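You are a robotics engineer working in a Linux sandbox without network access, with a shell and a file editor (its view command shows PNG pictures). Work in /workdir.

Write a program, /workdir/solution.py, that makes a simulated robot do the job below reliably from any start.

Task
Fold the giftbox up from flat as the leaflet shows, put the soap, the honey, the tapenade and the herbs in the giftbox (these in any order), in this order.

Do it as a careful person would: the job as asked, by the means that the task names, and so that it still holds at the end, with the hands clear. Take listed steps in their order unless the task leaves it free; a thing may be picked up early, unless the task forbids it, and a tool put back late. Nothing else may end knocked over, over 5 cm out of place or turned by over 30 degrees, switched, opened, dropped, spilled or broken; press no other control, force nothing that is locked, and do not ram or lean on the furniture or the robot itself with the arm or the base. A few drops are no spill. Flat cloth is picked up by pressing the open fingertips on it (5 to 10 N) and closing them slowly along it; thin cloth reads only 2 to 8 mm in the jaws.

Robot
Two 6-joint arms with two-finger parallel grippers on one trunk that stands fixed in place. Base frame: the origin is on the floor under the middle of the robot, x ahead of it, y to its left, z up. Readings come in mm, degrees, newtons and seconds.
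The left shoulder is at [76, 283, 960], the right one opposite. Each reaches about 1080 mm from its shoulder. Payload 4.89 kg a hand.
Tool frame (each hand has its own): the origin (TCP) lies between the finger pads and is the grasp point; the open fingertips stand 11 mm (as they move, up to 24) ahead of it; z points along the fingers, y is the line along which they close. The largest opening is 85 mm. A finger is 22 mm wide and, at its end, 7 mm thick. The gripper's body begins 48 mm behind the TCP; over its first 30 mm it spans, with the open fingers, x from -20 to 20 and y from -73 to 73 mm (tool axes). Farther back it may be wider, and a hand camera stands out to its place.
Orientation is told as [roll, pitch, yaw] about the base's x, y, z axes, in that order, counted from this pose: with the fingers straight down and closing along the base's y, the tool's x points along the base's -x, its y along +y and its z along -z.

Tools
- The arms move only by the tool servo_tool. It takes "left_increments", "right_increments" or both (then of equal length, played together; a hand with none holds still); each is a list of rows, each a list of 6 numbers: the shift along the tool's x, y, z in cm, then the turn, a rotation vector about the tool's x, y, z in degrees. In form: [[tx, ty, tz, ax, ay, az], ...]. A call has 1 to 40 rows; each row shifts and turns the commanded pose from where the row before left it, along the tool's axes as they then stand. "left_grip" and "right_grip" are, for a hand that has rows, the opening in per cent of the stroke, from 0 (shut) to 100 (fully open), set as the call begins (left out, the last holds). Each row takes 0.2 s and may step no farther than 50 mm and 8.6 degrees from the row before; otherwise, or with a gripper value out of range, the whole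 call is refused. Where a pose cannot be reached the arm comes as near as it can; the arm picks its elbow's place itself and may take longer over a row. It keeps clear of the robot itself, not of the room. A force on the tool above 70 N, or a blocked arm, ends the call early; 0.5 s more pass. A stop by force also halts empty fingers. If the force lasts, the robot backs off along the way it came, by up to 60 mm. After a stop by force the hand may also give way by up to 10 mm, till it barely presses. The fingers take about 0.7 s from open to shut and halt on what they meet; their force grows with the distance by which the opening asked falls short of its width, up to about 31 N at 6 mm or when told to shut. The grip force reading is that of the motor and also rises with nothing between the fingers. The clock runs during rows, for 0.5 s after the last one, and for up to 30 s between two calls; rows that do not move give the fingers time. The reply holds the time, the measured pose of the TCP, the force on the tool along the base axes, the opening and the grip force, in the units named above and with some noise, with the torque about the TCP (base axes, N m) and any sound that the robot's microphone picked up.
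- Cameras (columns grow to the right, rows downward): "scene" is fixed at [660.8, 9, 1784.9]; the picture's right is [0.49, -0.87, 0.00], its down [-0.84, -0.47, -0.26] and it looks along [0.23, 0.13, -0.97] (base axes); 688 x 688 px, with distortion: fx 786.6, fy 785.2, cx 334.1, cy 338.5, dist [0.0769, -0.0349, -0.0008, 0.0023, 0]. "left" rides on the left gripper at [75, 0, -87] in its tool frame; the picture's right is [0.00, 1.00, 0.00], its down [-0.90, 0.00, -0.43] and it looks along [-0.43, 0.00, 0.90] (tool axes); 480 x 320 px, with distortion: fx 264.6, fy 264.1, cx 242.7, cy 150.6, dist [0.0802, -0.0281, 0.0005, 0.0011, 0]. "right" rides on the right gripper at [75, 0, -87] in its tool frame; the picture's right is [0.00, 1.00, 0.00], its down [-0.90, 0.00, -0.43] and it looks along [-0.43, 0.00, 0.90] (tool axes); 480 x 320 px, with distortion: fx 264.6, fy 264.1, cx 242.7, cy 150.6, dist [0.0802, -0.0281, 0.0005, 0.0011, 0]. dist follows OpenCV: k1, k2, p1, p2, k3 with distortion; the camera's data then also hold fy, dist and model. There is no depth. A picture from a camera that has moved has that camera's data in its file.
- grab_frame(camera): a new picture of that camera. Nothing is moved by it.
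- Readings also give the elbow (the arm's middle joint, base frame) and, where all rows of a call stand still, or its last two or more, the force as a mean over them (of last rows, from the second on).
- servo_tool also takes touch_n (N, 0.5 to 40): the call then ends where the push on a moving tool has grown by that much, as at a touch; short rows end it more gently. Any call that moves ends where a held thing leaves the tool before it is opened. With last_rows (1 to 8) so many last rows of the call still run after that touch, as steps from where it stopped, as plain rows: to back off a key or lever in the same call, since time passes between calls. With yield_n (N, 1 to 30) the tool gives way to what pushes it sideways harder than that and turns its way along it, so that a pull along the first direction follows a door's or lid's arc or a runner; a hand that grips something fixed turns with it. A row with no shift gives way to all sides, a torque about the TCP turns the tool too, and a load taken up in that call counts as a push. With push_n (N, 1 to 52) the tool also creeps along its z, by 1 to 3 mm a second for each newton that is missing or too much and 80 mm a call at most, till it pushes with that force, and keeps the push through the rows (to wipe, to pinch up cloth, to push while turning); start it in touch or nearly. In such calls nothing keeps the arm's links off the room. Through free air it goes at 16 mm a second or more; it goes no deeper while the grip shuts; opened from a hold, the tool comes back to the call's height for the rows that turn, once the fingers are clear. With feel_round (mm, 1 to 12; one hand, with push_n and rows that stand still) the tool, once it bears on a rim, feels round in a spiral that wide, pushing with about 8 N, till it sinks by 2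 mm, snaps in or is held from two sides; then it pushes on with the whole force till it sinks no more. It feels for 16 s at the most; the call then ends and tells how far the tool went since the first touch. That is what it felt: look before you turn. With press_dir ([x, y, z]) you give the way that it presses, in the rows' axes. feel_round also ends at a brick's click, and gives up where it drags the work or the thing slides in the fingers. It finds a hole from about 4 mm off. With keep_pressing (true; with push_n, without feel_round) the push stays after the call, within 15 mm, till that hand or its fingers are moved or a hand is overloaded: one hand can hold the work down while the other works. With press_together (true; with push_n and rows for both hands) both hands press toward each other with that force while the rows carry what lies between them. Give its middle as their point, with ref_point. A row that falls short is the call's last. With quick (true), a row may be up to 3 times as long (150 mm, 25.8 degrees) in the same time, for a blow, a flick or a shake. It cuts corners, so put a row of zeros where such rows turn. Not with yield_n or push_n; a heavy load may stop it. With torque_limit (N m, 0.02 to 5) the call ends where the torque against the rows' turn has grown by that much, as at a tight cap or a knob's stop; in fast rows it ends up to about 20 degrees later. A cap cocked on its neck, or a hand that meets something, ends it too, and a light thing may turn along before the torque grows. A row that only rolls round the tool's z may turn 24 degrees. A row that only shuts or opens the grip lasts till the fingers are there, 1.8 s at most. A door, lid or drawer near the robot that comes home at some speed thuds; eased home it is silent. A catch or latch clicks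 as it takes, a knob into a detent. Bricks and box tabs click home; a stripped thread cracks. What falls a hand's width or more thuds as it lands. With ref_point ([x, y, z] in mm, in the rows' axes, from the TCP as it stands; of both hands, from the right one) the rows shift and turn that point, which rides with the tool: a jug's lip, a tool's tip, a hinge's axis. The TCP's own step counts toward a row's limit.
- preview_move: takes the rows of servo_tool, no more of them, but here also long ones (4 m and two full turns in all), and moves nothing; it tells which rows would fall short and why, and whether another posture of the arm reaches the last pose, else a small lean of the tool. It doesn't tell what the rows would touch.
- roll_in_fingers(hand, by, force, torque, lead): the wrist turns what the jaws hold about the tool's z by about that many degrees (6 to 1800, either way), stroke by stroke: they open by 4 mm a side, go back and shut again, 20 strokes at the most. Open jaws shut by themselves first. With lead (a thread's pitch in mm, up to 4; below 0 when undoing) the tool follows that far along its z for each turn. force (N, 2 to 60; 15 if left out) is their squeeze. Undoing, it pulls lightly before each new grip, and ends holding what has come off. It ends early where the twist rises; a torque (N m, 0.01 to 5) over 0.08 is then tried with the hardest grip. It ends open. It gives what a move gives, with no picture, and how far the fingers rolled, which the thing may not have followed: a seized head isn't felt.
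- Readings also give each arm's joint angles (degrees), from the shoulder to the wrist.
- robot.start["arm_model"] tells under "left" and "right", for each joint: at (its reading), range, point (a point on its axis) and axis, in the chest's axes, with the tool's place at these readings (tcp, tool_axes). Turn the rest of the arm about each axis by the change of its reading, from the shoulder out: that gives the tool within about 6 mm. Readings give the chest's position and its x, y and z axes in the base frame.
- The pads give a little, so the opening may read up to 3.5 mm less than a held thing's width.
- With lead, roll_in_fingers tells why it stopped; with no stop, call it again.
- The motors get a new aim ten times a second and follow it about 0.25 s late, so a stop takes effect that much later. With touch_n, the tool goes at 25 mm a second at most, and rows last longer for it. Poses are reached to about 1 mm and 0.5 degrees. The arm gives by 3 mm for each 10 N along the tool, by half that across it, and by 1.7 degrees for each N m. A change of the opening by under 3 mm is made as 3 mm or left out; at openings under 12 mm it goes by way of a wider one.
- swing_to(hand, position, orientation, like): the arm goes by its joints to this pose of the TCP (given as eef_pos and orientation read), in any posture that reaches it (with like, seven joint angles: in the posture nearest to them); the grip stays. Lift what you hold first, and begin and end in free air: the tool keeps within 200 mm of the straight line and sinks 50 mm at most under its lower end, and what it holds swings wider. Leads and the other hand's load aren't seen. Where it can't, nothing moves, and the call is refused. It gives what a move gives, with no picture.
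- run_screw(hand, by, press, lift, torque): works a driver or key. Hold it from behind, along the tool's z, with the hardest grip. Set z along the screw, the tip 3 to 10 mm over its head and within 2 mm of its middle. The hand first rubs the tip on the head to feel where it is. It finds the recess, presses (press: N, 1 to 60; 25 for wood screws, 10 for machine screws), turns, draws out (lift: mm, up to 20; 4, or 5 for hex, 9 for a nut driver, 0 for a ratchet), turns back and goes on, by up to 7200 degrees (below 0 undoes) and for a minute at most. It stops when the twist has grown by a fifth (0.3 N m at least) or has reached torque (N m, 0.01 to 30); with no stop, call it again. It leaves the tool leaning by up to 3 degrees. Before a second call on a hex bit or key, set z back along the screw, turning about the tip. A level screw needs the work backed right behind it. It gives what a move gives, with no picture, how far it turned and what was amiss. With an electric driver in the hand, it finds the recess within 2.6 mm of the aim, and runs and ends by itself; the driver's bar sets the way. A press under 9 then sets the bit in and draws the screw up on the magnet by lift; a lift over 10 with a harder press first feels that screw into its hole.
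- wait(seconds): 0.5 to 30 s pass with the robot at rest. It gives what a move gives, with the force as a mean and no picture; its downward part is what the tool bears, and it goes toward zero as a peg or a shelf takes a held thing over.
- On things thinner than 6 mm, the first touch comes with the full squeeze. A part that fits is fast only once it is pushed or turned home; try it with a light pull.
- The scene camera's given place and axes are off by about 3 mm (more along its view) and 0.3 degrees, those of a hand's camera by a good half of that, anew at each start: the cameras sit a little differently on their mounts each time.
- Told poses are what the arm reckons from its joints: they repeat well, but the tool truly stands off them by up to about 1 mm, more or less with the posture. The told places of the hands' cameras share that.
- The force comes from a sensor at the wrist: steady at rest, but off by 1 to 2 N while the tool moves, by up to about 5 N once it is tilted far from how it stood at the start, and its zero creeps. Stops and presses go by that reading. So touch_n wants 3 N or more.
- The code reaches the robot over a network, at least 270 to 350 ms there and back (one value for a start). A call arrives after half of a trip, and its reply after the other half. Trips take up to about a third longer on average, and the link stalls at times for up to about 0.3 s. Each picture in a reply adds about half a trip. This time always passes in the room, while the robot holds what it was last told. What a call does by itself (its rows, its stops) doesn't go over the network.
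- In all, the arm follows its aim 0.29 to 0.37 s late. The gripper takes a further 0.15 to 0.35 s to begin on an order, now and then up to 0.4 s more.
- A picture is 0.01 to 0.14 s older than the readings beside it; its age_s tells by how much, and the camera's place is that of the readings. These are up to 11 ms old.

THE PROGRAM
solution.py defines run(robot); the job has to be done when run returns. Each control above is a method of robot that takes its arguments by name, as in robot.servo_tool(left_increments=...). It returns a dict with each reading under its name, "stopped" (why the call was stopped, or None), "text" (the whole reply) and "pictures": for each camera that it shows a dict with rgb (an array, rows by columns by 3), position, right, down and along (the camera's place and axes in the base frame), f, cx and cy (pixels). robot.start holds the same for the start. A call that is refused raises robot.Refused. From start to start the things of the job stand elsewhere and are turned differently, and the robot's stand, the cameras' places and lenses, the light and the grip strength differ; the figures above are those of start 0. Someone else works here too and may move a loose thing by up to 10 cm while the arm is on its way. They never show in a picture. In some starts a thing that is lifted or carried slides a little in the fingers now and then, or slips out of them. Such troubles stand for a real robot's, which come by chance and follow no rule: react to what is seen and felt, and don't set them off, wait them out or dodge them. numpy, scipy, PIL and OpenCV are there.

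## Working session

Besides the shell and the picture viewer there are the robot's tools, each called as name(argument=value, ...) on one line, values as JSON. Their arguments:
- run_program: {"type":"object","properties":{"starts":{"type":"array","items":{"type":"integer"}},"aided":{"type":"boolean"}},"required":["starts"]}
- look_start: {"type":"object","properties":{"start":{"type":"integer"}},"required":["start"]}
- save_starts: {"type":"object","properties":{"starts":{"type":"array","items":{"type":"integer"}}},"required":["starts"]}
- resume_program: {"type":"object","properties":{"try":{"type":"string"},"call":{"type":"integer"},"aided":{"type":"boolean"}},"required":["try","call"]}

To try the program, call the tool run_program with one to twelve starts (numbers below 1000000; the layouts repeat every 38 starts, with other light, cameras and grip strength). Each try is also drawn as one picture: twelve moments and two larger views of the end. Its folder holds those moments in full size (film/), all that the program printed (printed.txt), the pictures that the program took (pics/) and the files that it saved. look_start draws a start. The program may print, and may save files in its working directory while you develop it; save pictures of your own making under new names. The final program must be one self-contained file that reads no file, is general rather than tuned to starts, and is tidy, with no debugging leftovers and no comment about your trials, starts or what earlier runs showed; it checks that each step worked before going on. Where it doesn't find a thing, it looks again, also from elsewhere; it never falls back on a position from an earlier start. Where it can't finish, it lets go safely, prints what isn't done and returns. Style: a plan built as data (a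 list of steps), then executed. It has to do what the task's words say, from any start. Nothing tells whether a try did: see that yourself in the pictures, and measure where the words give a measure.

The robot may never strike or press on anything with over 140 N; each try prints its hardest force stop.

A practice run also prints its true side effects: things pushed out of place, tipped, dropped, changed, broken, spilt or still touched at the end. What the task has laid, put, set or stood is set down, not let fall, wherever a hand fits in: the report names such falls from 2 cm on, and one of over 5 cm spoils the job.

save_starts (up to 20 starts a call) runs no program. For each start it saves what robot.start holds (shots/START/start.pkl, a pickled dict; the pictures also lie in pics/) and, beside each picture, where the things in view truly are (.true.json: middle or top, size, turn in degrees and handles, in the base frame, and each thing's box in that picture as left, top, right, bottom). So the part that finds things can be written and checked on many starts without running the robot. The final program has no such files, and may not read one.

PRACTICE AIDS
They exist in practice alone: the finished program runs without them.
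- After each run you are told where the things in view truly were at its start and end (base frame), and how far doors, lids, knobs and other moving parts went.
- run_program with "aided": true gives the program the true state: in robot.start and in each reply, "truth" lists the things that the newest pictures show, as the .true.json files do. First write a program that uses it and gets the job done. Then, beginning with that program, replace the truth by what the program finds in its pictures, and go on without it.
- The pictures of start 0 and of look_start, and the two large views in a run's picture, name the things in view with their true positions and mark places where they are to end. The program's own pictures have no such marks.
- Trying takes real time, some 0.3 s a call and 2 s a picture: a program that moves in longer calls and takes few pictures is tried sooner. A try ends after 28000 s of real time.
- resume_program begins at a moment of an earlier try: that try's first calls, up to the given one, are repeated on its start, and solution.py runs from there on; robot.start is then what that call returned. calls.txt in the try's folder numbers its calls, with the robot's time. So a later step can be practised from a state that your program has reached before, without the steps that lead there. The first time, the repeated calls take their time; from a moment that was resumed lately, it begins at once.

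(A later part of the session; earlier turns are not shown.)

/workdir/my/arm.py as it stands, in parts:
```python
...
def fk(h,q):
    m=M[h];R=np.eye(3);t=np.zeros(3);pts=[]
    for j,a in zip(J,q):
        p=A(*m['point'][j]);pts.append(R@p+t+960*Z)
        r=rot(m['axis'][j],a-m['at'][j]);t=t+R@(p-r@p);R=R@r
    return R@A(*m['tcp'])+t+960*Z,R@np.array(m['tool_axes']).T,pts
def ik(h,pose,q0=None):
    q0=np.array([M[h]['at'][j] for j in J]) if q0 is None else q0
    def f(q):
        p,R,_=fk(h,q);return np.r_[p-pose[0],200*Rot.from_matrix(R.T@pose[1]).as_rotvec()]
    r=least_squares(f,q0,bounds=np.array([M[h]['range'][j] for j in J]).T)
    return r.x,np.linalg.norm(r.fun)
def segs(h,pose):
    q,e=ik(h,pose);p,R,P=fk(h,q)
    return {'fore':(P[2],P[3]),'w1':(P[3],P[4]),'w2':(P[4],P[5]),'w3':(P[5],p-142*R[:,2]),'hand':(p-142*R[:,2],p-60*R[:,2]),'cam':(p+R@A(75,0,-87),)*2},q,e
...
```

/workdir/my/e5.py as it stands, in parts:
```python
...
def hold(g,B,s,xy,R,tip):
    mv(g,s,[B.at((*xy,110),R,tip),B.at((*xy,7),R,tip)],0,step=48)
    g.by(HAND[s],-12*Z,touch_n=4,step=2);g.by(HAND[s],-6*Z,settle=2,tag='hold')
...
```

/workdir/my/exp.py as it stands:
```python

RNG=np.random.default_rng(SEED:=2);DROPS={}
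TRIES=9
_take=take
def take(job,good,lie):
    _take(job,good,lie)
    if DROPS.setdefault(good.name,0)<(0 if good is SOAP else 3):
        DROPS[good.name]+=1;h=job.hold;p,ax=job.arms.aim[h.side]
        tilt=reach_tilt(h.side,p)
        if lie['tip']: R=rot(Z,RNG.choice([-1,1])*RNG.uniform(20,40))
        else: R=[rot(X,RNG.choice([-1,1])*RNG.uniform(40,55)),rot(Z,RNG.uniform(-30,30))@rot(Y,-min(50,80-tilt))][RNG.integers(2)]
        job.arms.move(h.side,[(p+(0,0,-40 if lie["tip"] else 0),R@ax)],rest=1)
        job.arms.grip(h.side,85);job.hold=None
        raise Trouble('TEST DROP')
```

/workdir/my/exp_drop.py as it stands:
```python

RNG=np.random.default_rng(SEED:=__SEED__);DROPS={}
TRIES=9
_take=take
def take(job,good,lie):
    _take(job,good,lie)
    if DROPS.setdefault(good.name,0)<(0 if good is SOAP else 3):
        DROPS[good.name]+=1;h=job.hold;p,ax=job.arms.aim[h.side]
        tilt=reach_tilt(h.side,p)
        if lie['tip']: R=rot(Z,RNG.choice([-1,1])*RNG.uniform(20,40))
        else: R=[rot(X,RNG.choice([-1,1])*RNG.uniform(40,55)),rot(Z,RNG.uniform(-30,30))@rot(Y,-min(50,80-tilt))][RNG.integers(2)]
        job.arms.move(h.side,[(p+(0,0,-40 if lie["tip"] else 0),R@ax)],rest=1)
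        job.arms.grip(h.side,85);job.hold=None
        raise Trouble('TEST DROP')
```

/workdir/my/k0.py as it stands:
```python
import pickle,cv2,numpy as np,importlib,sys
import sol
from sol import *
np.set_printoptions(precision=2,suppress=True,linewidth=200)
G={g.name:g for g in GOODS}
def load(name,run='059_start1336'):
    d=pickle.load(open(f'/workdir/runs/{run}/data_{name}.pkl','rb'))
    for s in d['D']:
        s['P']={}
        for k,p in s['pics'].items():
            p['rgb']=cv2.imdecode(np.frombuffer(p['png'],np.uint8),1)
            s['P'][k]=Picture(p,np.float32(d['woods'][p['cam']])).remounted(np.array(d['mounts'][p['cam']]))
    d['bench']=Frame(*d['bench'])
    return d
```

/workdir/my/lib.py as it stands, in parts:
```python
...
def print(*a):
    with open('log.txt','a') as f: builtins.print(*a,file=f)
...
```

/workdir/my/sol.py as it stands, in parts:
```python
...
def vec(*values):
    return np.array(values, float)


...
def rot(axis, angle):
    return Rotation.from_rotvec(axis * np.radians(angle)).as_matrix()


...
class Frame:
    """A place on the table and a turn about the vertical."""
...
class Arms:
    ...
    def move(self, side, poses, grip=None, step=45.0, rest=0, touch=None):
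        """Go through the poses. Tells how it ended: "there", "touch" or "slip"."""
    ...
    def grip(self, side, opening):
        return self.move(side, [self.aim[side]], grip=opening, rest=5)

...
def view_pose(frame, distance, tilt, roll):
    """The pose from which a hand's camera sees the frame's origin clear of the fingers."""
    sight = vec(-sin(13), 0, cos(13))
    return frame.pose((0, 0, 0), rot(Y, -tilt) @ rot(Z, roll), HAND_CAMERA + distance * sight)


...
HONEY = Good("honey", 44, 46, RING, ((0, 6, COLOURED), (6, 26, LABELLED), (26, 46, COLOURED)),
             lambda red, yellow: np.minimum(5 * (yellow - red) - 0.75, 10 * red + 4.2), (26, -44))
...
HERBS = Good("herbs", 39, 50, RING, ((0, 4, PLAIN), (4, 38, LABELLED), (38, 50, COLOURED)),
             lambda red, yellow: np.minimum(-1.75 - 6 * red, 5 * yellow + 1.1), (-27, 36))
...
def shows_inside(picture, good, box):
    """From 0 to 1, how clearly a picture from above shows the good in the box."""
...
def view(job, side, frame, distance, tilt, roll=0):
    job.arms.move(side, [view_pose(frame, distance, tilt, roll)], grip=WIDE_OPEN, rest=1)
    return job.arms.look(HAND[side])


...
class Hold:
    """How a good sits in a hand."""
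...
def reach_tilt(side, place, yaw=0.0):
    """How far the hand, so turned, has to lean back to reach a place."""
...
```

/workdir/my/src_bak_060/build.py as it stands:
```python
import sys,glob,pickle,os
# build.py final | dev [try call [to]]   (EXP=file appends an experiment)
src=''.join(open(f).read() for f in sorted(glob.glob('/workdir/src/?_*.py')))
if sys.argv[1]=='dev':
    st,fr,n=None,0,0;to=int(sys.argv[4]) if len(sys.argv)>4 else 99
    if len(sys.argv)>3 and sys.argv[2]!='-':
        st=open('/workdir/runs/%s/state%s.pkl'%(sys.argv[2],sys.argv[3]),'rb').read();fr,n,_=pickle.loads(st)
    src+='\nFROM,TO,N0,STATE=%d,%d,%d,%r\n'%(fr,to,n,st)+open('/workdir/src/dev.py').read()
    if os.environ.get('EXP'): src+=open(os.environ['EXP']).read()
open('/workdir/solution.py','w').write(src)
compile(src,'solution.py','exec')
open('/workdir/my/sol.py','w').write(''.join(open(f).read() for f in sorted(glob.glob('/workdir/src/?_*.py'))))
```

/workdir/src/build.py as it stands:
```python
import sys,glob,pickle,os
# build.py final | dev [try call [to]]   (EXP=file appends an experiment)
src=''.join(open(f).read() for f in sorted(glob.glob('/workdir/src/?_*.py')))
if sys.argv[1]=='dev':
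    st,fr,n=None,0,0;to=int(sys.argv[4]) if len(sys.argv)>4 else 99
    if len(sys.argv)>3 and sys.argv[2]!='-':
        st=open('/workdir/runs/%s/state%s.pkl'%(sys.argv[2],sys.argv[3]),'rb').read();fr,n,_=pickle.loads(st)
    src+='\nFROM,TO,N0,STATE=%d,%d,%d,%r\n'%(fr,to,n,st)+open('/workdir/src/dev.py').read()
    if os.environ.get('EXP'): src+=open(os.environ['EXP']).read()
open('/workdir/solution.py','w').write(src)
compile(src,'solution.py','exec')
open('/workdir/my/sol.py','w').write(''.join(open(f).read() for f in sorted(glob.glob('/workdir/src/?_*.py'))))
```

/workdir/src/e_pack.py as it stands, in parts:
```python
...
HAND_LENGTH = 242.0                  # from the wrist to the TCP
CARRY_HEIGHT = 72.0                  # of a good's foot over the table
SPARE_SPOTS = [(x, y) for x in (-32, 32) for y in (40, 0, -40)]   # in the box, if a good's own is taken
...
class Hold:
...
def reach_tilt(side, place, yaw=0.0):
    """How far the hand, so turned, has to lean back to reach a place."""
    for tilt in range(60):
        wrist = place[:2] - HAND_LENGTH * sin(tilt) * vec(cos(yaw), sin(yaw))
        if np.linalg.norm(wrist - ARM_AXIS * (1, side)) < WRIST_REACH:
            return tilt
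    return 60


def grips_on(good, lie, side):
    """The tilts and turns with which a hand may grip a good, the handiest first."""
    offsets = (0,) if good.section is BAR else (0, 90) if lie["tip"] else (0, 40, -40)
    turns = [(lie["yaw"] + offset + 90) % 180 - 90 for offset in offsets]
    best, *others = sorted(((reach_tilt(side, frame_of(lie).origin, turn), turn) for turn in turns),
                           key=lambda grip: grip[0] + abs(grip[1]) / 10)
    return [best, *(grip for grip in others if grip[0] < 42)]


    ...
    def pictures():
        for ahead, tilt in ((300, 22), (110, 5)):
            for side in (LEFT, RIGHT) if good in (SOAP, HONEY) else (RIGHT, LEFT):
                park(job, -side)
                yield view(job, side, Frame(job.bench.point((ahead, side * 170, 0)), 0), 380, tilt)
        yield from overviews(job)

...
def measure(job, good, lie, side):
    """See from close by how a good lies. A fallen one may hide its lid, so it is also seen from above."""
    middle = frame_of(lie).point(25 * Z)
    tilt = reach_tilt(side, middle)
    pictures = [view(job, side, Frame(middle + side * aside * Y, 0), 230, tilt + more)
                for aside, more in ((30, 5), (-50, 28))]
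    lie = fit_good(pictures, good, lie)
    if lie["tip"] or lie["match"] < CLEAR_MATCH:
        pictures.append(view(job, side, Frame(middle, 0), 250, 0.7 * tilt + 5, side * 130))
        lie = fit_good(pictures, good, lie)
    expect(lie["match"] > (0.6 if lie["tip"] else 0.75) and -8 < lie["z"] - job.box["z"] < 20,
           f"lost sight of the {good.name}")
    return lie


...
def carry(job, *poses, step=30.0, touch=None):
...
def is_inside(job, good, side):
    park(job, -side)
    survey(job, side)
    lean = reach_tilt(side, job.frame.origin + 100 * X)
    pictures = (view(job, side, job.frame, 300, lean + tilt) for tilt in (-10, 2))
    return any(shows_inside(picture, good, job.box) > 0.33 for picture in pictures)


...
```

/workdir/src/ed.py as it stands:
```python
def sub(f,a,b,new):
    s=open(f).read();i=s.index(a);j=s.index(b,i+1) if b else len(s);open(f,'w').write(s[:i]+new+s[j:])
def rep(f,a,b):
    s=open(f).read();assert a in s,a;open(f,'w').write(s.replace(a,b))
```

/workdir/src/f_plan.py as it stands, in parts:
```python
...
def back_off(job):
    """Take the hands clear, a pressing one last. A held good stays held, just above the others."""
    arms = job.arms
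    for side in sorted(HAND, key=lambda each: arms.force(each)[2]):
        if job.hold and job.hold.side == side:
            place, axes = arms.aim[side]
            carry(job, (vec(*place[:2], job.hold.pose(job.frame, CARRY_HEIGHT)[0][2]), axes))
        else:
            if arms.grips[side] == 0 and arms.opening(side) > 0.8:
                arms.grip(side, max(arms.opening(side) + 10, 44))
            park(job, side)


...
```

```bash
cd /workdir; for n in 805 977 1002; do grep -B8 -A1 "TEXT $n" runs/060*/log.txt | cut -c1-120; echo; done; tail -30 runs/060*/log.txt | cut -c1-140
```

```text
 .798 r [963.9 -72.6 852.8] F [ 0.2 -0.4 -1.4] w 74.4 oF 0.7 
 .799 r [983.3 -60.5 804.8] F [ 0.4 -0.4 -0.7] w 74.4 oF 0.8 
 .800 r [983.6 -60.9 804.3] F [ 0.3 -0.5 -0.6] w 50.0 oF 0.5 
 .801 r [983.9 -61.  868.1] F [ 0.2 -0.4 -1.1] w 50.0 oF 0.6 
 .802 r [974.7 -19.2 845.4] F [-0.1 -0.7 -1.1] w 50.0 oF 0.6 
 .803 r [976.3 -18.2 809.3] F [-0.4 -0.5 -0.2] w 50.0 oF 0.6 touch
 .804 r [976.3 -18.2 809.3] F [-0.3 -0.5 -0.2] w 58.8 oF 1.0 
 .805 r [975.3 -18.9 836.2] F [-0.3 -0.6 -0.7] w 58.8 oF 0.9 
  TEXT 805 ['right hand out of reach, approached as far as the arm can: row 2 (row 2: joint 3 at its end (1 is at the sh
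  TROUBLE Trouble('the right hand fell short of its aim')

 .970 r [953.7 -28.  856.9] F [-0.3  0.  -1.1] w 74.4 oF 0.6 
 .971 r [975.3 -17.6 807.3] F [ 0.   0.5 -1.3] w 74.4 oF 0.8 
 .972 r [975.2 -17.5 807.3] F [ 0.1  0.4 -1.3] w 50.4 oF 0.6 
 .973 r [975.5 -17.6 867.8] F [ 0.6  0.5 -1.8] w 50.4 oF 0.8 
 .974 r [976.8 -18.1 846.4] F [-0.9  0.  -1.1] w 50.4 oF 0.4 
 .975 r [977.  -18.1 807.2] F [-0.4 -0.5  0. ] w 50.4 oF 0.6 touch
 .976 r [977.  -18.1 807.2] F [-0.7 -0.4 -0.6] w 58.8 oF 0.8 
 .977 r [974.9 -19.2 887.6] F [-0.3  0.  -1.4] w 58.8 oF 0.7 
  TEXT 977 ['right hand out of reach, approached as far as the arm can: row 5 (row 5: joint 3 at its end (1 is at the sh
  TROUBLE Trouble('TEST DROP')

 .995 l [965.3  87.6 847.7] F [-1.2 -0.7  1.3] w 63.2 oF -0.3 
 .996 l [985.8  87.2 798.7] F [-0.8  0.1  1.5] w 63.2 oF -0.1 
 .997 l [986.3  87.  803.4] F [-2.2 -1.2  6.8] w 38.8 oF 0.0 
 .998 l [986.2  87.8 869.7] F [-0.6 -0.3  0.4] w 38.8 oF 0.2 
 .999 l [974.6 -12.5 848.2] F [-0.3 -0.5  0.6] w 38.8 oF -0.2 
 .1000 l [974.8 -12.5 816. ] F [-0.6 -0.6  1.9] w 38.8 oF 0.1 touch
 .1001 l [974.8 -12.5 816. ] F [-0.4 -1.1  1.1] w 47.2 oF 0.4 
 .1002 l [972.7 -12.  879.1] F [-0.3 -0.9  0.8] w 47.2 oF -0.1 
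  TEXT 1002 ['left hand out of reach, approached as far as the arm can: row 4 (row 4: joint 3 at its end (1 is at the sh
  TROUBLE Trouble('the left hand fell short of its aim')

  FIT1 herbs [935.6 285.1 774. ] yaw 88 tip 90 m 0.42 ERR [-40.4 285.1  13. ] -18.0 116
 .1052 l [ 699.   140.  1130.6] F [-0.6 -0.2  1. ] w 85.2 oF 0.2 
 .1054 l [580.3 399.3 999.6] F [-0.9 -0.3  0.6] w 85.2 oF -0.1 
  FIT1 herbs [960.6  -0.5 774. ] yaw 17 tip 90 m 0.67 ERR [-15.4  -0.5  13. ] -18.0 116
  FIT1 herbs [972.   -2.8 774. ] yaw 83 tip 90 m 0.64 ERR [-4.  -2.8 13. ] -18.0 116
  FIT1 herbs [961.9 145.6 774. ] yaw -68 tip 90 m 0.45 ERR [-14.1 145.6  13. ] -18.0 116
 .1055 r [ 700.6  -40.7 1131.1] F [ 0. -1.  0.] w 84.8 oF 1.1 
 .1057 r [ 579.6 -299.8  999. ] F [ 0.2 -0.5  0.5] w 84.8 oF 1.0 
  FIT1 herbs [958.9  -1.1 774. ] yaw 34 tip 90 m 0.73 ERR [-17.1  -1.1  13. ] -18.0 116
 .1058 r [ 701.1  -40.  1130.9] F [ 0.4  0.  -1. ] w 84.8 oF 0.9 
 .1060 r [ 578.9 -299.8  998.9] F [-0.1 -0.4  0.3] w 84.8 oF 0.7 
  FIT1 herbs [958.9  -2.5 774. ] yaw 37 tip 90 m 0.70 ERR [-17.1  -2.5  13. ] -18.0 116
 .1061 l [ 627.9  -27.  1015.5] F [-0.5 -0.1  1.4] w 85.2 oF 0.3 
 .1063 l [ 721.4  124.  1038.4] F [-0.9 -0.1  0.8] w 85.2 oF 0.0 
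  SURVEYl q0.99 [739.6  48.3 765.2] -0.4 w-1=88 w+1=88 o+1=90 o-1=90 ERR [-1.4 -1.7  0.2] 0.6 BW=90 FW=89 LBE=90 LFE=90 LIW=90 LOW=89 LWT=89
 .1065 l [782.2  47.5 966.4] F [-1.3  0.   0.3] w 85.2 oF 0.1 
  INSIDE 1.00 1.00 0.35 0.01
 .1067 l [740.4  49.  970.6] F [-1.1 -0.5  0.8] w 85.2 oF 0.2 
  INSIDE 1.00 1.00 0.34 0.00
 .1069 l [581.2 399.9 999.7] F [-0.9 -0.7  0.6] w 85.2 oF 0.9 
 .1070 r [909.3 -27.9 927.2] F [-0.3  0.  -0.8] w 84.8 oF 0.6 
 .1072 r [865.   52.3 894. ] F [-0.6  2.2 -2. ] w 84.8 oF 1.1 
  FIT2 herbs [968.6   0.9 773. ] yaw -268 tip 90 m 0.64 ERR [-7.4  0.9 12. ] -18.0 116
 .1074 r [889.1 -12.5 936.2] F [ 0.5  0.1 -0.8] w 84.8 oF 1.0 
  FIT3 herbs [976.8   2.3 768. ] yaw 96 tip 90 m 0.64 ERR [0.8 2.3 7. ] -18.0 116
 .1076 r [946.   -0.5 846. ] F [ 0.2  0.6 -0.4] w 84.8 oF 0.7 
  TROUBLE Trouble('the herbs moved')
Trouble when trying to put the herbs in the giftbox: the herbs moved.
 .1078 r [ 578.3 -299.6  997.4] F [ 0.3 -0.7 -0.6] w 84.8 oF 0.4 
Not done: put the herbs in the giftbox.
```

View /workdir/runs/060_start1336/film.png

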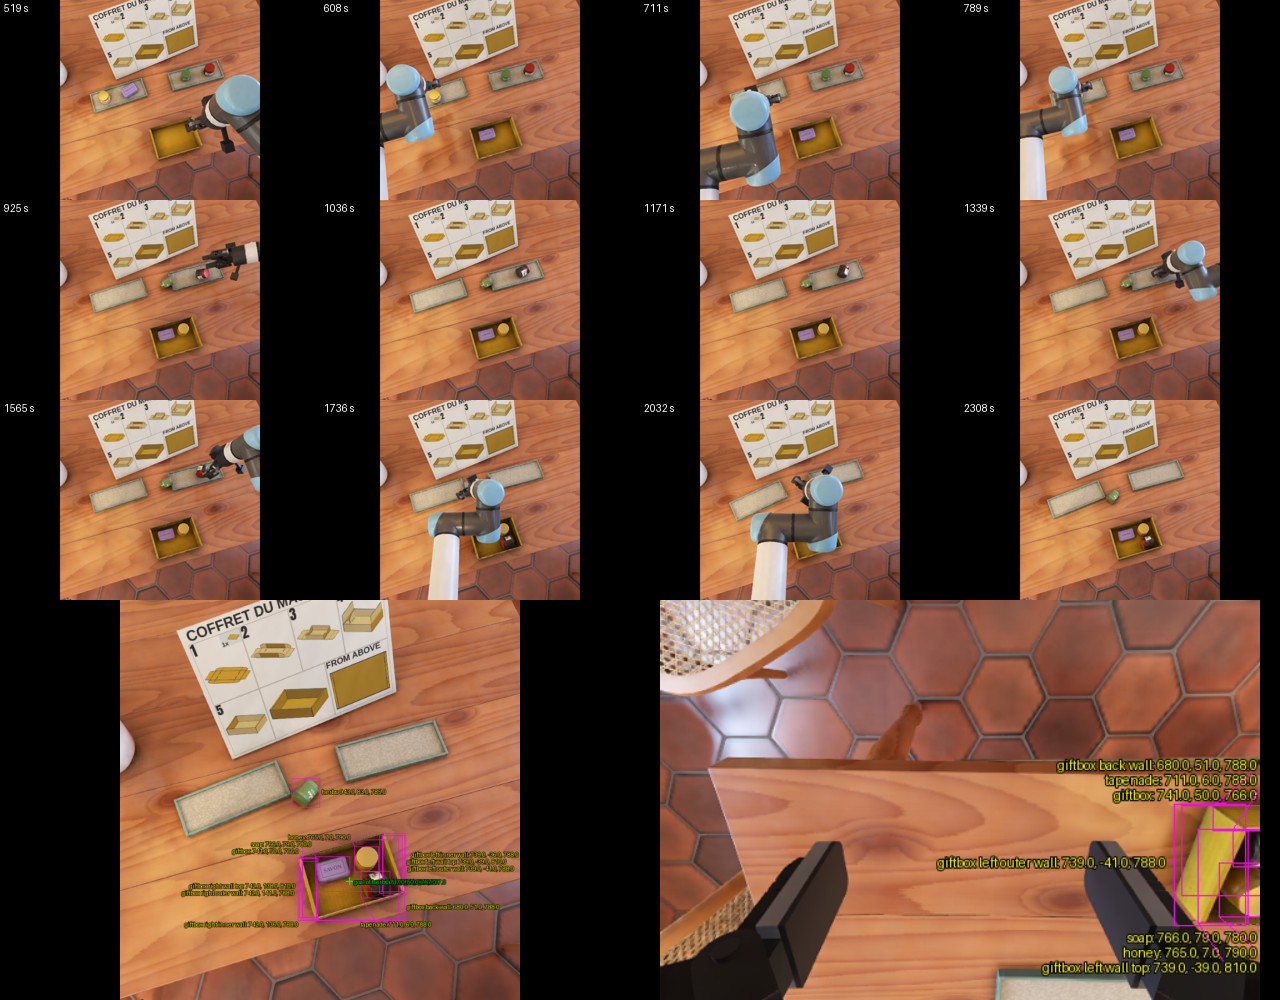

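```bash
cd /workdir; grep -h INSIDE runs/0[456]*/log.txt runs/038*/log.txt | awk '{for(i=2;i<=5;i++) if($i>0.03&&$i<0.8) print i-2,$i}' | sort | uniq -c | awk '{printf "%s:%s(%s) ",$2,$3,$1}'; echo; ls runs/060*/pics | tail -12; cat runs/060*/pics/$(ls runs/060*/pics | grep -v true | grep json | tail -1) | head -c 700
```

```text
0:0.09(1) 1:0.04(7) 1:0.05(11) 1:0.06(6) 1:0.07(2) 1:0.08(3) 1:0.09(1) 1:0.16(1) 1:0.27(1) 1:0.42(1) 1:0.43(3) 1:0.45(1) 1:0.46(4) 1:0.47(2) 1:0.48(3) 1:0.50(2) 1:0.58(1) 2:0.34(1) 2:0.35(1) 2:0.36(1) 2:0.37(3) 2:0.38(8) 2:0.39(1) 2:0.40(4) 3:0.04(1) 3:0.35(1) 
985_left.json
985_left.png
987_left.json
987_left.png
991_left.json
991_left.png
993_left.json
993_left.png
996_right.json
996_right.png
999_left.json
999_left.png
{"position": [804.6, 50.8, 968.4], "right": [-0.0011, 1.0, 0.0026], "down": [0.5778, -0.0015, 0.8162], "along": [0.8162, 0.0024, -0.5778], "f": 264.6, "cx": 242.7, "cy": 150.6, "fy": 264.1, "dist": [0.0802, -0.0281, 0.0005, 0.0011, 0], "model": "radial", "age_s": 0.034}
```

```bash
cd /workdir/src && python3 - <<'EOF'
from ed import *
f='e_pack.py'
rep(f,'''    return any(shows_inside(picture, good, job.box) > 0.33 for picture in pictures)''','''    enough = 0.33 if good is HONEY else 0.18   # the honey has nearly the card's colour
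    return any(shows_inside(picture, good, job.box) > enough for picture in pictures)''')
rep(f,'''        pictures.append(view(job, side, Frame(middle, 0), 250, 0.7 * tilt + 5, side * 130))
''','''        pictures.append(view(job, side, Frame(middle, 0), 250, 0.7 * tilt + 5, roll=side * 130))
        job.arms.move(side, [view_pose(Frame(middle, 0), 230, tilt + 5, roll=0)])
''')
EOF
sed 's/__SEED__/11/' ../my/exp_drop.py > ../my/exp.py; EXP=../my/exp.py python3 build.py dev 049_start1179 252; rm -rf ../runs/059*/pics ../runs/060*/pics; df -h /workdir | tail -1
```

```text
/dev/vda        252G  1.8G   80G   3% /
```

resume_program(try="049_start1179", call=252, aided=true)

```text
start 1179: the program ran to its end; ended at 1015 s after 243 calls; force stops 0; side effects: gift herbs is still touched; gift left roll is still touched; picture: runs/061_start1179/film.png
truly, at the start (base frame, mm): giftbox middle [786.0, 229.0, 766.0], turned 122.0 degrees; soap middle [993.0, 262.0, 786.0], turned -77.0 degrees; giftbox inside top [783.0, 227.0, 767.0], turned 122.0 degrees; honey middle [996.0, 372.0, 796.0], turned -92.0 degrees; tapenade middle [986.0, -92.0, 796.0], turned -91.0 degrees; herbs middle [988.0, 18.0, 798.0], turned -91.0 degrees; giftbox right inner wall middle [700.0, 366.0, 766.0], turned to 0.0 degrees (shut 90.0, open 0.0); giftbox right wall top middle [713.0, 345.0, 766.0], turned to 0.0 degrees (shut 90.0, open 0.0); giftbox right outer wall middle [726.0, 325.0, 766.0], turned to 0.0 degrees (shut 90.0, open 0.0); giftbox right front ear middle [794.0, 370.0, 766.0], turned to 0.0 degrees (shut 90.0, open 0.0); giftbox right back ear middle [656.0, 283.0, 766.0], turned to 0.0 degrees (shut 90.0, open 0.0); giftbox front wall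 middle [856.0, 273.0, 766.0], turned to 0.0 degrees (shut 90.0, open 0.0); giftbox back wall middle [716.0, 185.0, 766.0], turned to -0.0 degrees (shut 90.0, open 0.0); giftbox left back ear middle [778.0, 89.0, 766.0], turned to 0.0 degrees (shut 90.0, open 0.0)
truly, at the end (base frame, mm): giftbox middle [795.0, 9.0, 766.0], turned -98.0 degrees; soap middle [825.0, 50.0, 780.0], turned -101.0 degrees; honey middle [812.0, -24.0, 790.0], turned -88.0 degrees; tapenade middle [763.0, -30.0, 789.0], turned -84.0 degrees; herbs middle [996.0, 53.0, 1028.0], turned -94.0 degrees; gift tray middle [987.0, -32.0, 771.0], turned -91.0 degrees; giftbox leaflet middle [1166.0, 148.0, 898.0], turned -92.0 degrees; giftbox back wall middle [856.0, 0.0, 788.0], turned to 90.6 degrees (shut 90.0, open 0.0); giftbox left wall top middle [808.0, 97.0, 810.0], turned to 98.1 degrees (shut 90.0, open 0.0); giftbox left outer wall middle [808.0, 99.0, 788.0], turned to 89.3 degrees (shut 90.0, open 0.0); giftbox right wall top middle [783.0, -79.0, 810.0], turned to 89.2 degrees (shut 90.0, open 0.0); giftbox right inner wall middle [784.0, -76.0, 788.0], turned to 89.9 degrees (shut 90.0, open 0.0); giftbox right outer wall middle [783.0, -81.0, 788.0], turned to 89.4 degrees (shut 90.0, open 0.0); giftbox front wall middle [735.0, 17.0, 788.0], turned to 90.1 degrees (shut 90.0, open 0.0); gift tray middle [994.0, 312.0, 771.0], turned -92.0 degrees
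truly, parts that move: giftbox right inner wall turns from 90 (shut) to 0 (open) degrees: 0 at the start, 0 to 105.9 on the way, 89.9 at the end; giftbox right wall top turns from 90 (shut) to 0 (open) degrees: 0 at the start, 0 to 103.6 on the way, 89.2 at the end; giftbox right outer wall turns from 90 (shut) to 0 (open) degrees: 0 at the start, 0 to 90.5 on the way, 89.4 at the end; giftbox right front ear turns from 90 (shut) to 0 (open) degrees: 0 at the start, -10.6 to 161.3 on the way, 89.5 at the end; giftbox right back ear turns from 90 (shut) to 0 (open) degrees: 0 at the start, -10.3 to 157.8 on the way, 89.5 at the end; giftbox front wall turns from 90 (shut) to 0 (open) degrees: 0 at the start, 0 to 142.9 on the way, 90.1 at the end; giftbox back wall turns from 90 (shut) to 0 (open) degrees: -0 at the start, -0 to 142.8 on the way, 90.6 at the end; giftbox left back ear turns from 90 (shut) to 0 (open) degrees: 0 at the start, -10.3 to 154.6 on the way, 89.5 at the end
```

```bash
cd /workdir; grep "FIT3\|FIT2.*tip 0\|TROUBLE\|TEXT\|INSIDE\|done" runs/061*/log.txt | grep -v "TEST DROP\|thud" | cut -c1-170 | uniq -c | head -70
```

```text
      1   FIT2 soap [993.1 261.9 772.7] yaw 14 tip 0 m 0.98 ERR [ 0.1 -0.1 -0.3] 13.0 0
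      1   INSIDE 1.00 0.10 0.00 0.00
      1   FIT2 honey [996.2 372.1 773.7] yaw 0 tip 0 m 0.96 ERR [0.2 0.1 0.7] -2.0 0
      1   FIT2 honey [997.  365.1 773.7] yaw 0 tip 0 m 0.96 ERR [0.  1.1 0.7] 4.0 0
      1   FIT2 honey [994.5 379.1 774.2] yaw 0 tip 0 m 0.96 ERR [-0.5  1.1  1.2] 7.0 0
      1   FIT2 honey [987.4 386.3 773.7] yaw 0 tip 0 m 0.96 ERR [-0.6  0.3  0.7] 13.0 0
      1   INSIDE 1.00 1.00 0.00 0.02
      1   FIT2 tapenade [987.2 -91.9 770.7] yaw 0 tip 0 m 0.95 ERR [ 1.2  0.1 -2.3] -1.0 0
      1   FIT3 tapenade [975.2 -94.3 771.7] yaw -174 tip 90 m 0.95 ERR [1.2 0.7 2.7] 4.0 90
      1   FIT3 tapenade [975.8 -97.4 771.2] yaw -198 tip 90 m 0.93 ERR [ 1.8 -0.4  3.2] -17.0 90
      1   FIT3 tapenade [985.  -97.  771.7] yaw -180 tip 90 m 0.95 ERR [ 2.  -0.   3.7] 2.0 90
      1   INSIDE 1.00 1.00 0.37 0.02
      1   FIT2 herbs [988.1  18.2 773.2] yaw 0 tip 0 m 0.92 ERR [0.1 0.2 0.2] -1.0 0
      1   TEXT 469 ['the left forearm leant on something, up to 67 N']
      1   TROUBLE Trouble('stopped in row 8 (left hand): the arm was blocked (forearm on something outside); the commanded pose is now the measured one')
      1   TEXT 470 ['the left forearm leant on something, up to 76 N']
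      1   TEXT 471 ['the left forearm leant on something, up to 71 N']
      1   TEXT 472 ['the left forearm leant on something, up to 85 N']
      1   TEXT 473 ['the left forearm leant on something, up to 69 N']
      1   TEXT 474 ['the left forearm leant on something, up to 59 N']
      1   TEXT 475 ['the left forearm leant on something, up to 58 N']
      1   TEXT 476 ['the left forearm leant on something, up to 56 N']
      1   TEXT 477 ['the left forearm leant on something, up to 54 N']
      1   TEXT 478 ['the left forearm leant on something, up to 57 N']
      1   TEXT 479 ['the left forearm leant on something, up to 72 N']
      1   TEXT 480 ['the left forearm leant on something, up to 75 N']
      1   TEXT 481 ['the left forearm leant on something, up to 97 N', 'hardest press of base, trunk or arm so far: 33 N']
      1   TEXT 482 ['the left forearm leant on something, up to 76 N', 'hardest press of base, trunk or arm so far: 33 N']
      1   TEXT 483 ['the left forearm leant on something, up to 72 N', 'hardest press of base, trunk or arm so far: 69 N']
      1   TEXT 484 ['the left forearm leant on something, up to 75 N', 'hardest press of base, trunk or arm so far: 72 N']
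      1   TEXT 485 ['left hand out of reach, approached as far as the arm can: row 3 (row 3: joint 3 at its end (1 is at the shoulder); short by 9.0 mm and 0.0 degrees)', 'the le
      1   TEXT 486 ['left hand out of reach, approached as far as the arm can: row 3 (row 3: joint 3 at its end (1 is at the shoulder); short by 27.0 mm and 0.0 degrees)', 'the l
      1   TEXT 487 ['left hand out of reach, approached as far as the arm can: row 2 (row 2: joint 3 at its end (1 is at the shoulder); short by 19.0 mm and 0.0 degrees)', 'the l
      1   TEXT 488 ['left hand out of reach, approached as far as the arm can: row 1 (row 1: joint 3 at its end (1 is at the shoulder); short by 10.0 mm and 0.0 degrees)', 'the l
      1   TEXT 489 ['left hand out of reach, approached as far as the arm can: row 2 (row 2: joint 3 at its end (1 is at the shoulder); short by 25.0 mm and 0.0 degrees)', 'the l
      1   TEXT 490 ['left hand out of reach, approached as far as the arm can: row 2 (row 2: joint 3 at its end (1 is at the shoulder); short by 26.0 mm and 0.0 degrees)', 'the l
      1   TEXT 491 ['left hand out of reach, approached as far as the arm can: row 1 (row 1: joint 3 at its end (1 is at the shoulder); short by 9.0 mm and 0.0 degrees)', 'the le
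      1   TEXT 492 ['left hand out of reach, approached as far as the arm can: row 2 (row 2: joint 3 at its end (1 is at the shoulder); short by 28.0 mm and 0.0 degrees)', 'the l
      1   TEXT 493 ['left hand out of reach, approached as far as the arm can: row 1 (row 1: joint 3 at its end (1 is at the shoulder); short by 10.0 mm and 0.0 degrees)', 'the l
      1   TEXT 494 ['left hand out of reach, approached as far as the arm can: row 1 (row 1: joint 3 at its end (1 is at the shoulder); short by 10.0 mm and 0.0 degrees)', 'the l
      1   TEXT 495 ['left hand out of reach, approached as far as the arm can: row 1 (row 1: joint 3 at its end (1 is at the shoulder); short by 10.0 mm and 0.0 degrees)', 'the l
      1 Not done: put the herbs in the giftbox; take the hands clear.
```

```bash
cd /workdir; grep -B6 -A12 "TEXT 469" runs/061*/log.txt | grep -v TEXT | cut -c1-150; cd my; cat > k7.py <<'EOF'
import arm
from k0 import *
for x,y in ((988,18),(1020,18),(1050,18),(1100,200)):
    p=vec(x,y,773);t=reach_tilt(1,p);out=[]
    for n,pose in (('a',view_pose(Frame(p+(0,30,25),0),230,t+5,0)),('b',view_pose(Frame(p+(0,-50,25),0),230,t+28,0)),('b58',view_pose(Frame(p+(0,-50,25),0),230,58,0)),('grip',Hold(HERBS,None,1,34,rot(Y,-t),39).pose(Frame(p,0))),('harn',Hold(HERBS,None,1,34,rot(Y,-80),39).pose(Frame(p,0),72))):
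        S,q,e=arm.segs('left',pose);out.append('%s %s e%.0f'%(n,S['fore'][1].round(),e))
    print(x,y,t,' | '.join(out))
EOF
python3 k7.py
```

```text
 .463 l [953.1  18.7 863. ] F [-0.6 -0.1  0.3] w 85.3 oF 0.3 
 .465 l [953.   18.8 862.8] F [-0.9 -0.1  0.3] w 63.2 oF 0.0 
 .466 l [982.7  18.6 816.4] F [-0.1  0.3  0.1] w 63.2 oF -0.2 
 .467 l [982.5  18.3 816.1] F [-0.5  0.4  0.3] w 39.1 oF -0.5 
 .468 l [982.   18.3 879.8] F [-0.1  0.2 -0.5] w 39.1 oF -0.7 
 .469 l [986.1  20.2 915.1] F [0.  0.9 0.2] w 39.1 oF 0.4 stopped in row 8 (left hand): the arm was blocked (forearm on something outside)
  TROUBLE Trouble('stopped in row 8 (left hand): the arm was blocked (forearm on something outside); the commanded pose is now the measured one')
Trouble when trying to put the herbs in the giftbox: stopped in row 8 (left hand): the arm was blocked (forearm on something outside); the commanded p
 .470 l [987.9  20.  920.5] F [0.5 0.7 0.1] w 39.1 oF 0.8 stopped in row 2 (left hand): the arm was blocked (forearm on something outside)
Trouble when trying to put the herbs in the giftbox: stopped in row 2 (left hand): the arm was blocked (forearm on something outside); the commanded p
 .471 l [990.   20.8 927.6] F [ 0.9  1.5 -0.1] w 39.1 oF -0.5 stopped in row 2 (left hand): the arm was blocked (forearm on something outside)
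Trouble when trying to put the herbs in the giftbox: stopped in row 2 (left hand): the arm was blocked (forearm on something outside); the commanded p
 .472 l [991.7  21.4 933.6] F [0.7 1.  0.1] w 39.1 oF 0.0 stopped in row 2 (left hand): the arm was blocked (forearm on something outside)
Trouble when trying to put the herbs in the giftbox: stopped in row 2 (left hand): the arm was blocked (forearm on something outside); the commanded p
 .473 l [992.9  22.3 941.9] F [0.8 1.3 0.2] w 39.1 oF 0.0 stopped in row 2 (left hand): the arm was blocked (forearm on something outside)
988 18 32 a [ 740.  194. 1056.] e0 | b [679. 106. 924.] e0 | b58 [683. 107. 936.] e0 | grip [812. 165. 970.] e0 | harn [767. 143. 825.] e0
1020 18 41 a [ 735.  191. 1008.] e0 | b [695.  99. 864.] e0 | b58 [713. 107. 936.] e0 | grip [821. 163. 934.] e0 | harn [798. 144. 825.] e0
1050 18 52 a [732. 186. 941.] e0 | b [719.  91. 789.] e0 | b58 [741. 107. 936.] e0 | grip [830. 159. 885.] e0 | harn [820. 151. 829.] e7
1100 200 45 a [770. 361. 983.] e0 | b [739. 280. 836.] e0 | b58 [761. 285. 934.] e0 | grip [863. 333. 915.] e0 | harn [848. 328. 824.] e0
```

```bash
cd /workdir/src && python3 - <<'EOF'
from ed import *
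f='e_pack.py'
rep(f,'''CARRY_HEIGHT = 72.0 ''','''MOST_TILT = 48                       # leant farther back, a gripping arm comes too near the table
CARRY_HEIGHT = 72.0 ''')
rep(f,'for tilt in range(60):','for tilt in range(MOST_TILT):')
rep(f,'''    return 60
''','''    return MOST_TILT
''')
rep(f,'''    pictures = [view(job, side, Frame(middle + side * aside * Y, 0), 230, tilt + more)
                for aside, more in ((30, 5), (-50, 28))]''','''    pictures = [view(job, side, Frame(middle + side * aside * Y, 0), 230, tilt + more)
                for aside, more in ((30, 0), (-50, 22))]''')
rep(f,'''    tilt = reach_tilt(side, middle)
''','''    tilt = min(0.7 * reach_tilt(side, middle) + 7, 35)
''')
rep(f,'250, 0.7 * tilt + 5, roll','250, tilt, roll')
rep(f,'230, tilt + 5, roll=0','230, tilt, roll=0')
rep(f,'if grip[0] < 42)','if grip[0] < MOST_TILT)')
rep('f_plan.py','''            place, axes = arms.aim[side]
            carry(job, (vec(*place[:2], job.hold.pose(job.frame, CARRY_HEIGHT)[0][2]), axes))''','''            place, axes = arms.aim[side]
            height = max(place[2], job.hold.pose(job.frame, CARRY_HEIGHT)[0][2])
            carry(job, (vec(*place[:2], height), axes))''')
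EOF
python3 build.py final; cd ../my; cat > k5.py <<'EOF'
import arm
from k0 import *
for y in (-60,20,200,380):
  for x in (700,860,900,930,960,1000,1050,1100):
    p=vec(x,y,773);T=reach_tilt(1,p);t=min(.7*T+7,35);out=[];vp=lambda p,*a:view_pose(Frame(p,0),*a);h=Hold(HERBS,None,1,34,rot(Y,-T),39)
    for seq in ([vp(p+(0,30,25),230,t,0)],[vp(p+(0,-50,25),230,t+22,0)],[vp(p+25*Z,250,t,r) for r in(0,70,130)],[vp(p+25*Z,230,t,0)],[h.pose(Frame(p,0))],[h.pose(Frame(p,0),64)]):
        q=None
        for pose in seq: q,e=arm.ik('left',pose,q)
        out.append('e%2.0f el%3.0f z%4.0f'%(e,q[2],arm.fk('left',q)[2][3][2]))
    print(x,y,'t%2d'%T,' | '.join(out))
EOF
python3 k5.py
```

```text
700 -60 t 0 e 0 el 66 z1166 | e 0 el 80 z1100 | e 0 el 70 z1181 | e 0 el 62 z1166 | e 0 el 63 z1059 | e 0 el 60 z1123
860 -60 t11 e 0 el 39 z1147 | e 0 el 60 z1062 | e 0 el 47 z1157 | e 0 el 32 z1147 | e 0 el 31 z1037 | e 0 el 26 z1101
900 -60 t20 e 0 el 40 z1127 | e 0 el 58 z1029 | e 0 el 49 z1133 | e 0 el 33 z1127 | e 0 el 29 z1013 | e 0 el 25 z1077
930 -60 t28 e 0 el 42 z1105 | e 0 el 57 z 997 | e 0 el 51 z1108 | e 0 el 35 z1106 | e 0 el 28 z 986 | e 0 el 26 z1050
960 -60 t36 e 0 el 43 z1081 | e 0 el 54 z 962 | e 0 el 52 z1079 | e 0 el 37 z1082 | e 0 el 24 z 956 | e 0 el 23 z1020
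1000 -60 t48 e 0 el 34 z1067 | e 0 el 45 z 944 | e 0 el 45 z1064 | e 0 el 26 z1068 | e 0 el 10 z 905 | e 0 el 12 z 969
1050 -60 t48 e 5 el  2 z1063 | e 0 el 26 z 944 | e 0 el 26 z1063 | e16 el  2 z1056 | e36 el  2 z 896 | e33 el  2 z 956
1100 -60 t48 e39 el  2 z1040 | e18 el  2 z 941 | e17 el  2 z1051 | e50 el  2 z1034 | e76 el  2 z 891 | e73 el  2 z 946
700 20 t 0 e 0 el 77 z1166 | e 0 el 92 z1098 | e 0 el 80 z1181 | e 0 el 73 z1166 | e 0 el 75 z1059 | e 0 el 72 z1123
860 20 t 0 e 0 el 35 z1165 | e 0 el 64 z1096 | e 0 el 44 z1181 | e 0 el 29 z1165 | e 0 el 29 z1059 | e 0 el 23 z1123
900 20 t 9 e 0 el 37 z1150 | e 0 el 64 z1067 | e 0 el 47 z1161 | e 0 el 31 z1150 | e 0 el 29 z1041 | e 0 el 24 z1105
930 20 t17 e 0 el 40 z1133 | e 0 el 63 z1038 | e 0 el 50 z1140 | e 0 el 34 z1133 | e 0 el 31 z1020 | e 0 el 27 z1084
960 20 t24 e 0 el 41 z1115 | e 0 el 61 z1011 | e 0 el 51 z1119 | e 0 el 35 z1116 | e 0 el 29 z 999 | e 0 el 26 z1063
1000 20 t35 e 0 el 43 z1083 | e 0 el 58 z 965 | e 0 el 53 z1081 | e 0 el 38 z1083 | e 0 el 26 z 958 | e 0 el 24 z1022
1050 20 t48 e 0 el 31 z1066 | e 0 el 47 z 942 | e 0 el 44 z1062 | e 0 el 23 z1066 | e 3 el  2 z 903 | e 1 el  2 z 967
1100 20 t48 e12 el  2 z1057 | e 0 el 27 z 942 | e 0 el 21 z1062 | e22 el  2 z1050 | e44 el  2 z 894 | e41 el  2 z 952
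700 200 t 0 e 0 el 92 z1165 | e 0 el111 z1094 | e 0 el 96 z1180 | e 0 el 90 z1165 | e 0 el 91 z1059 | e 0 el 88 z1123
860 200 t 0 e 0 el 57 z1165 | e 0 el 84 z1093 | e 0 el 64 z1180 | e 0 el 54 z1165 | e 0 el 55 z1059 | e 0 el 51 z1123
900 200 t 0 e 0 el 44 z1165 | e 0 el 76 z1093 | e 0 el 54 z1180 | e 0 el 42 z1165 | e 0 el 41 z1059 | e 0 el 37 z1123
930 200 t 1 e 0 el 34 z1163 | e 0 el 71 z1090 | e 0 el 46 z1178 | e 0 el 31 z1163 | e 0 el 30 z1058 | e 0 el 24 z1122
960 200 t 8 e 0 el 36 z1151 | e 0 el 70 z1067 | e 0 el 48 z1163 | e 0 el 33 z1151 | e 0 el 31 z1043 | e 0 el 25 z1107
1000 200 t17 e 0 el 37 z1132 | e 0 el 69 z1035 | e 0 el 50 z1139 | e 0 el 34 z1132 | e 0 el 29 z1019 | e 0 el 25 z1083
1050 200 t30 e 0 el 40 z1097 | e 0 el 65 z 983 | e 0 el 53 z1097 | e 0 el 37 z1097 | e 0 el 27 z 976 | e 0 el 24 z1040
1100 200 t45 e 0 el 36 z1065 | e 0 el 57 z 940 | e 0 el 50 z1060 | e 0 el 32 z1065 | e 0 el 16 z 915 | e 0 el 17 z 979
700 380 t 0 e 0 el 97 z1165 | e 0 el121 z1092 | e 0 el102 z1180 | e 0 el 97 z1165 | e 0 el 98 z1059 | e 0 el 95 z1123
860 380 t 0 e 0 el 63 z1165 | e 0 el 94 z1092 | e 0 el 71 z1180 | e 0 el 63 z1165 | e 0 el 63 z1059 | e 0 el 60 z1123
900 380 t 0 e 0 el 52 z1165 | e 0 el 86 z1092 | e 0 el 61 z1180 | e 0 el 51 z1165 | e 0 el 51 z1059 | e 0 el 47 z1123
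930 380 t 0 e 0 el 41 z1165 | e 0 el 80 z1092 | e 0 el 52 z1180 | e 0 el 41 z1165 | e 0 el 40 z1059 | e 0 el 36 z1123
960 380 t 1 e 0 el 30 z1163 | e 0 el 74 z1089 | e 0 el 44 z1178 | e 0 el 29 z1163 | e 0 el 28 z1058 | e 0 el 21 z1122
1000 380 t11 e 0 el 34 z1145 | e 0 el 74 z1056 | e 0 el 48 z1155 | e 0 el 34 z1145 | e 0 el 31 z1036 | e 0 el 26 z1100
1050 380 t23 e 0 el 36 z1117 | e 0 el 72 z1011 | e 0 el 51 z1121 | e 0 el 36 z1117 | e 0 el 29 z1000 | e 0 el 25 z1064
1100 380 t37 e 0 el 40 z1075 | e 0 el 68 z 953 | e 0 el 54 z1072 | e 0 el 40 z1075 | e 0 el 24 z 949 | e 0 el 23 z1013
```

```bash
cd /workdir/src && python3 build.py dev; rm -rf ../runs/061*/pics
```

```text
(no output)
```

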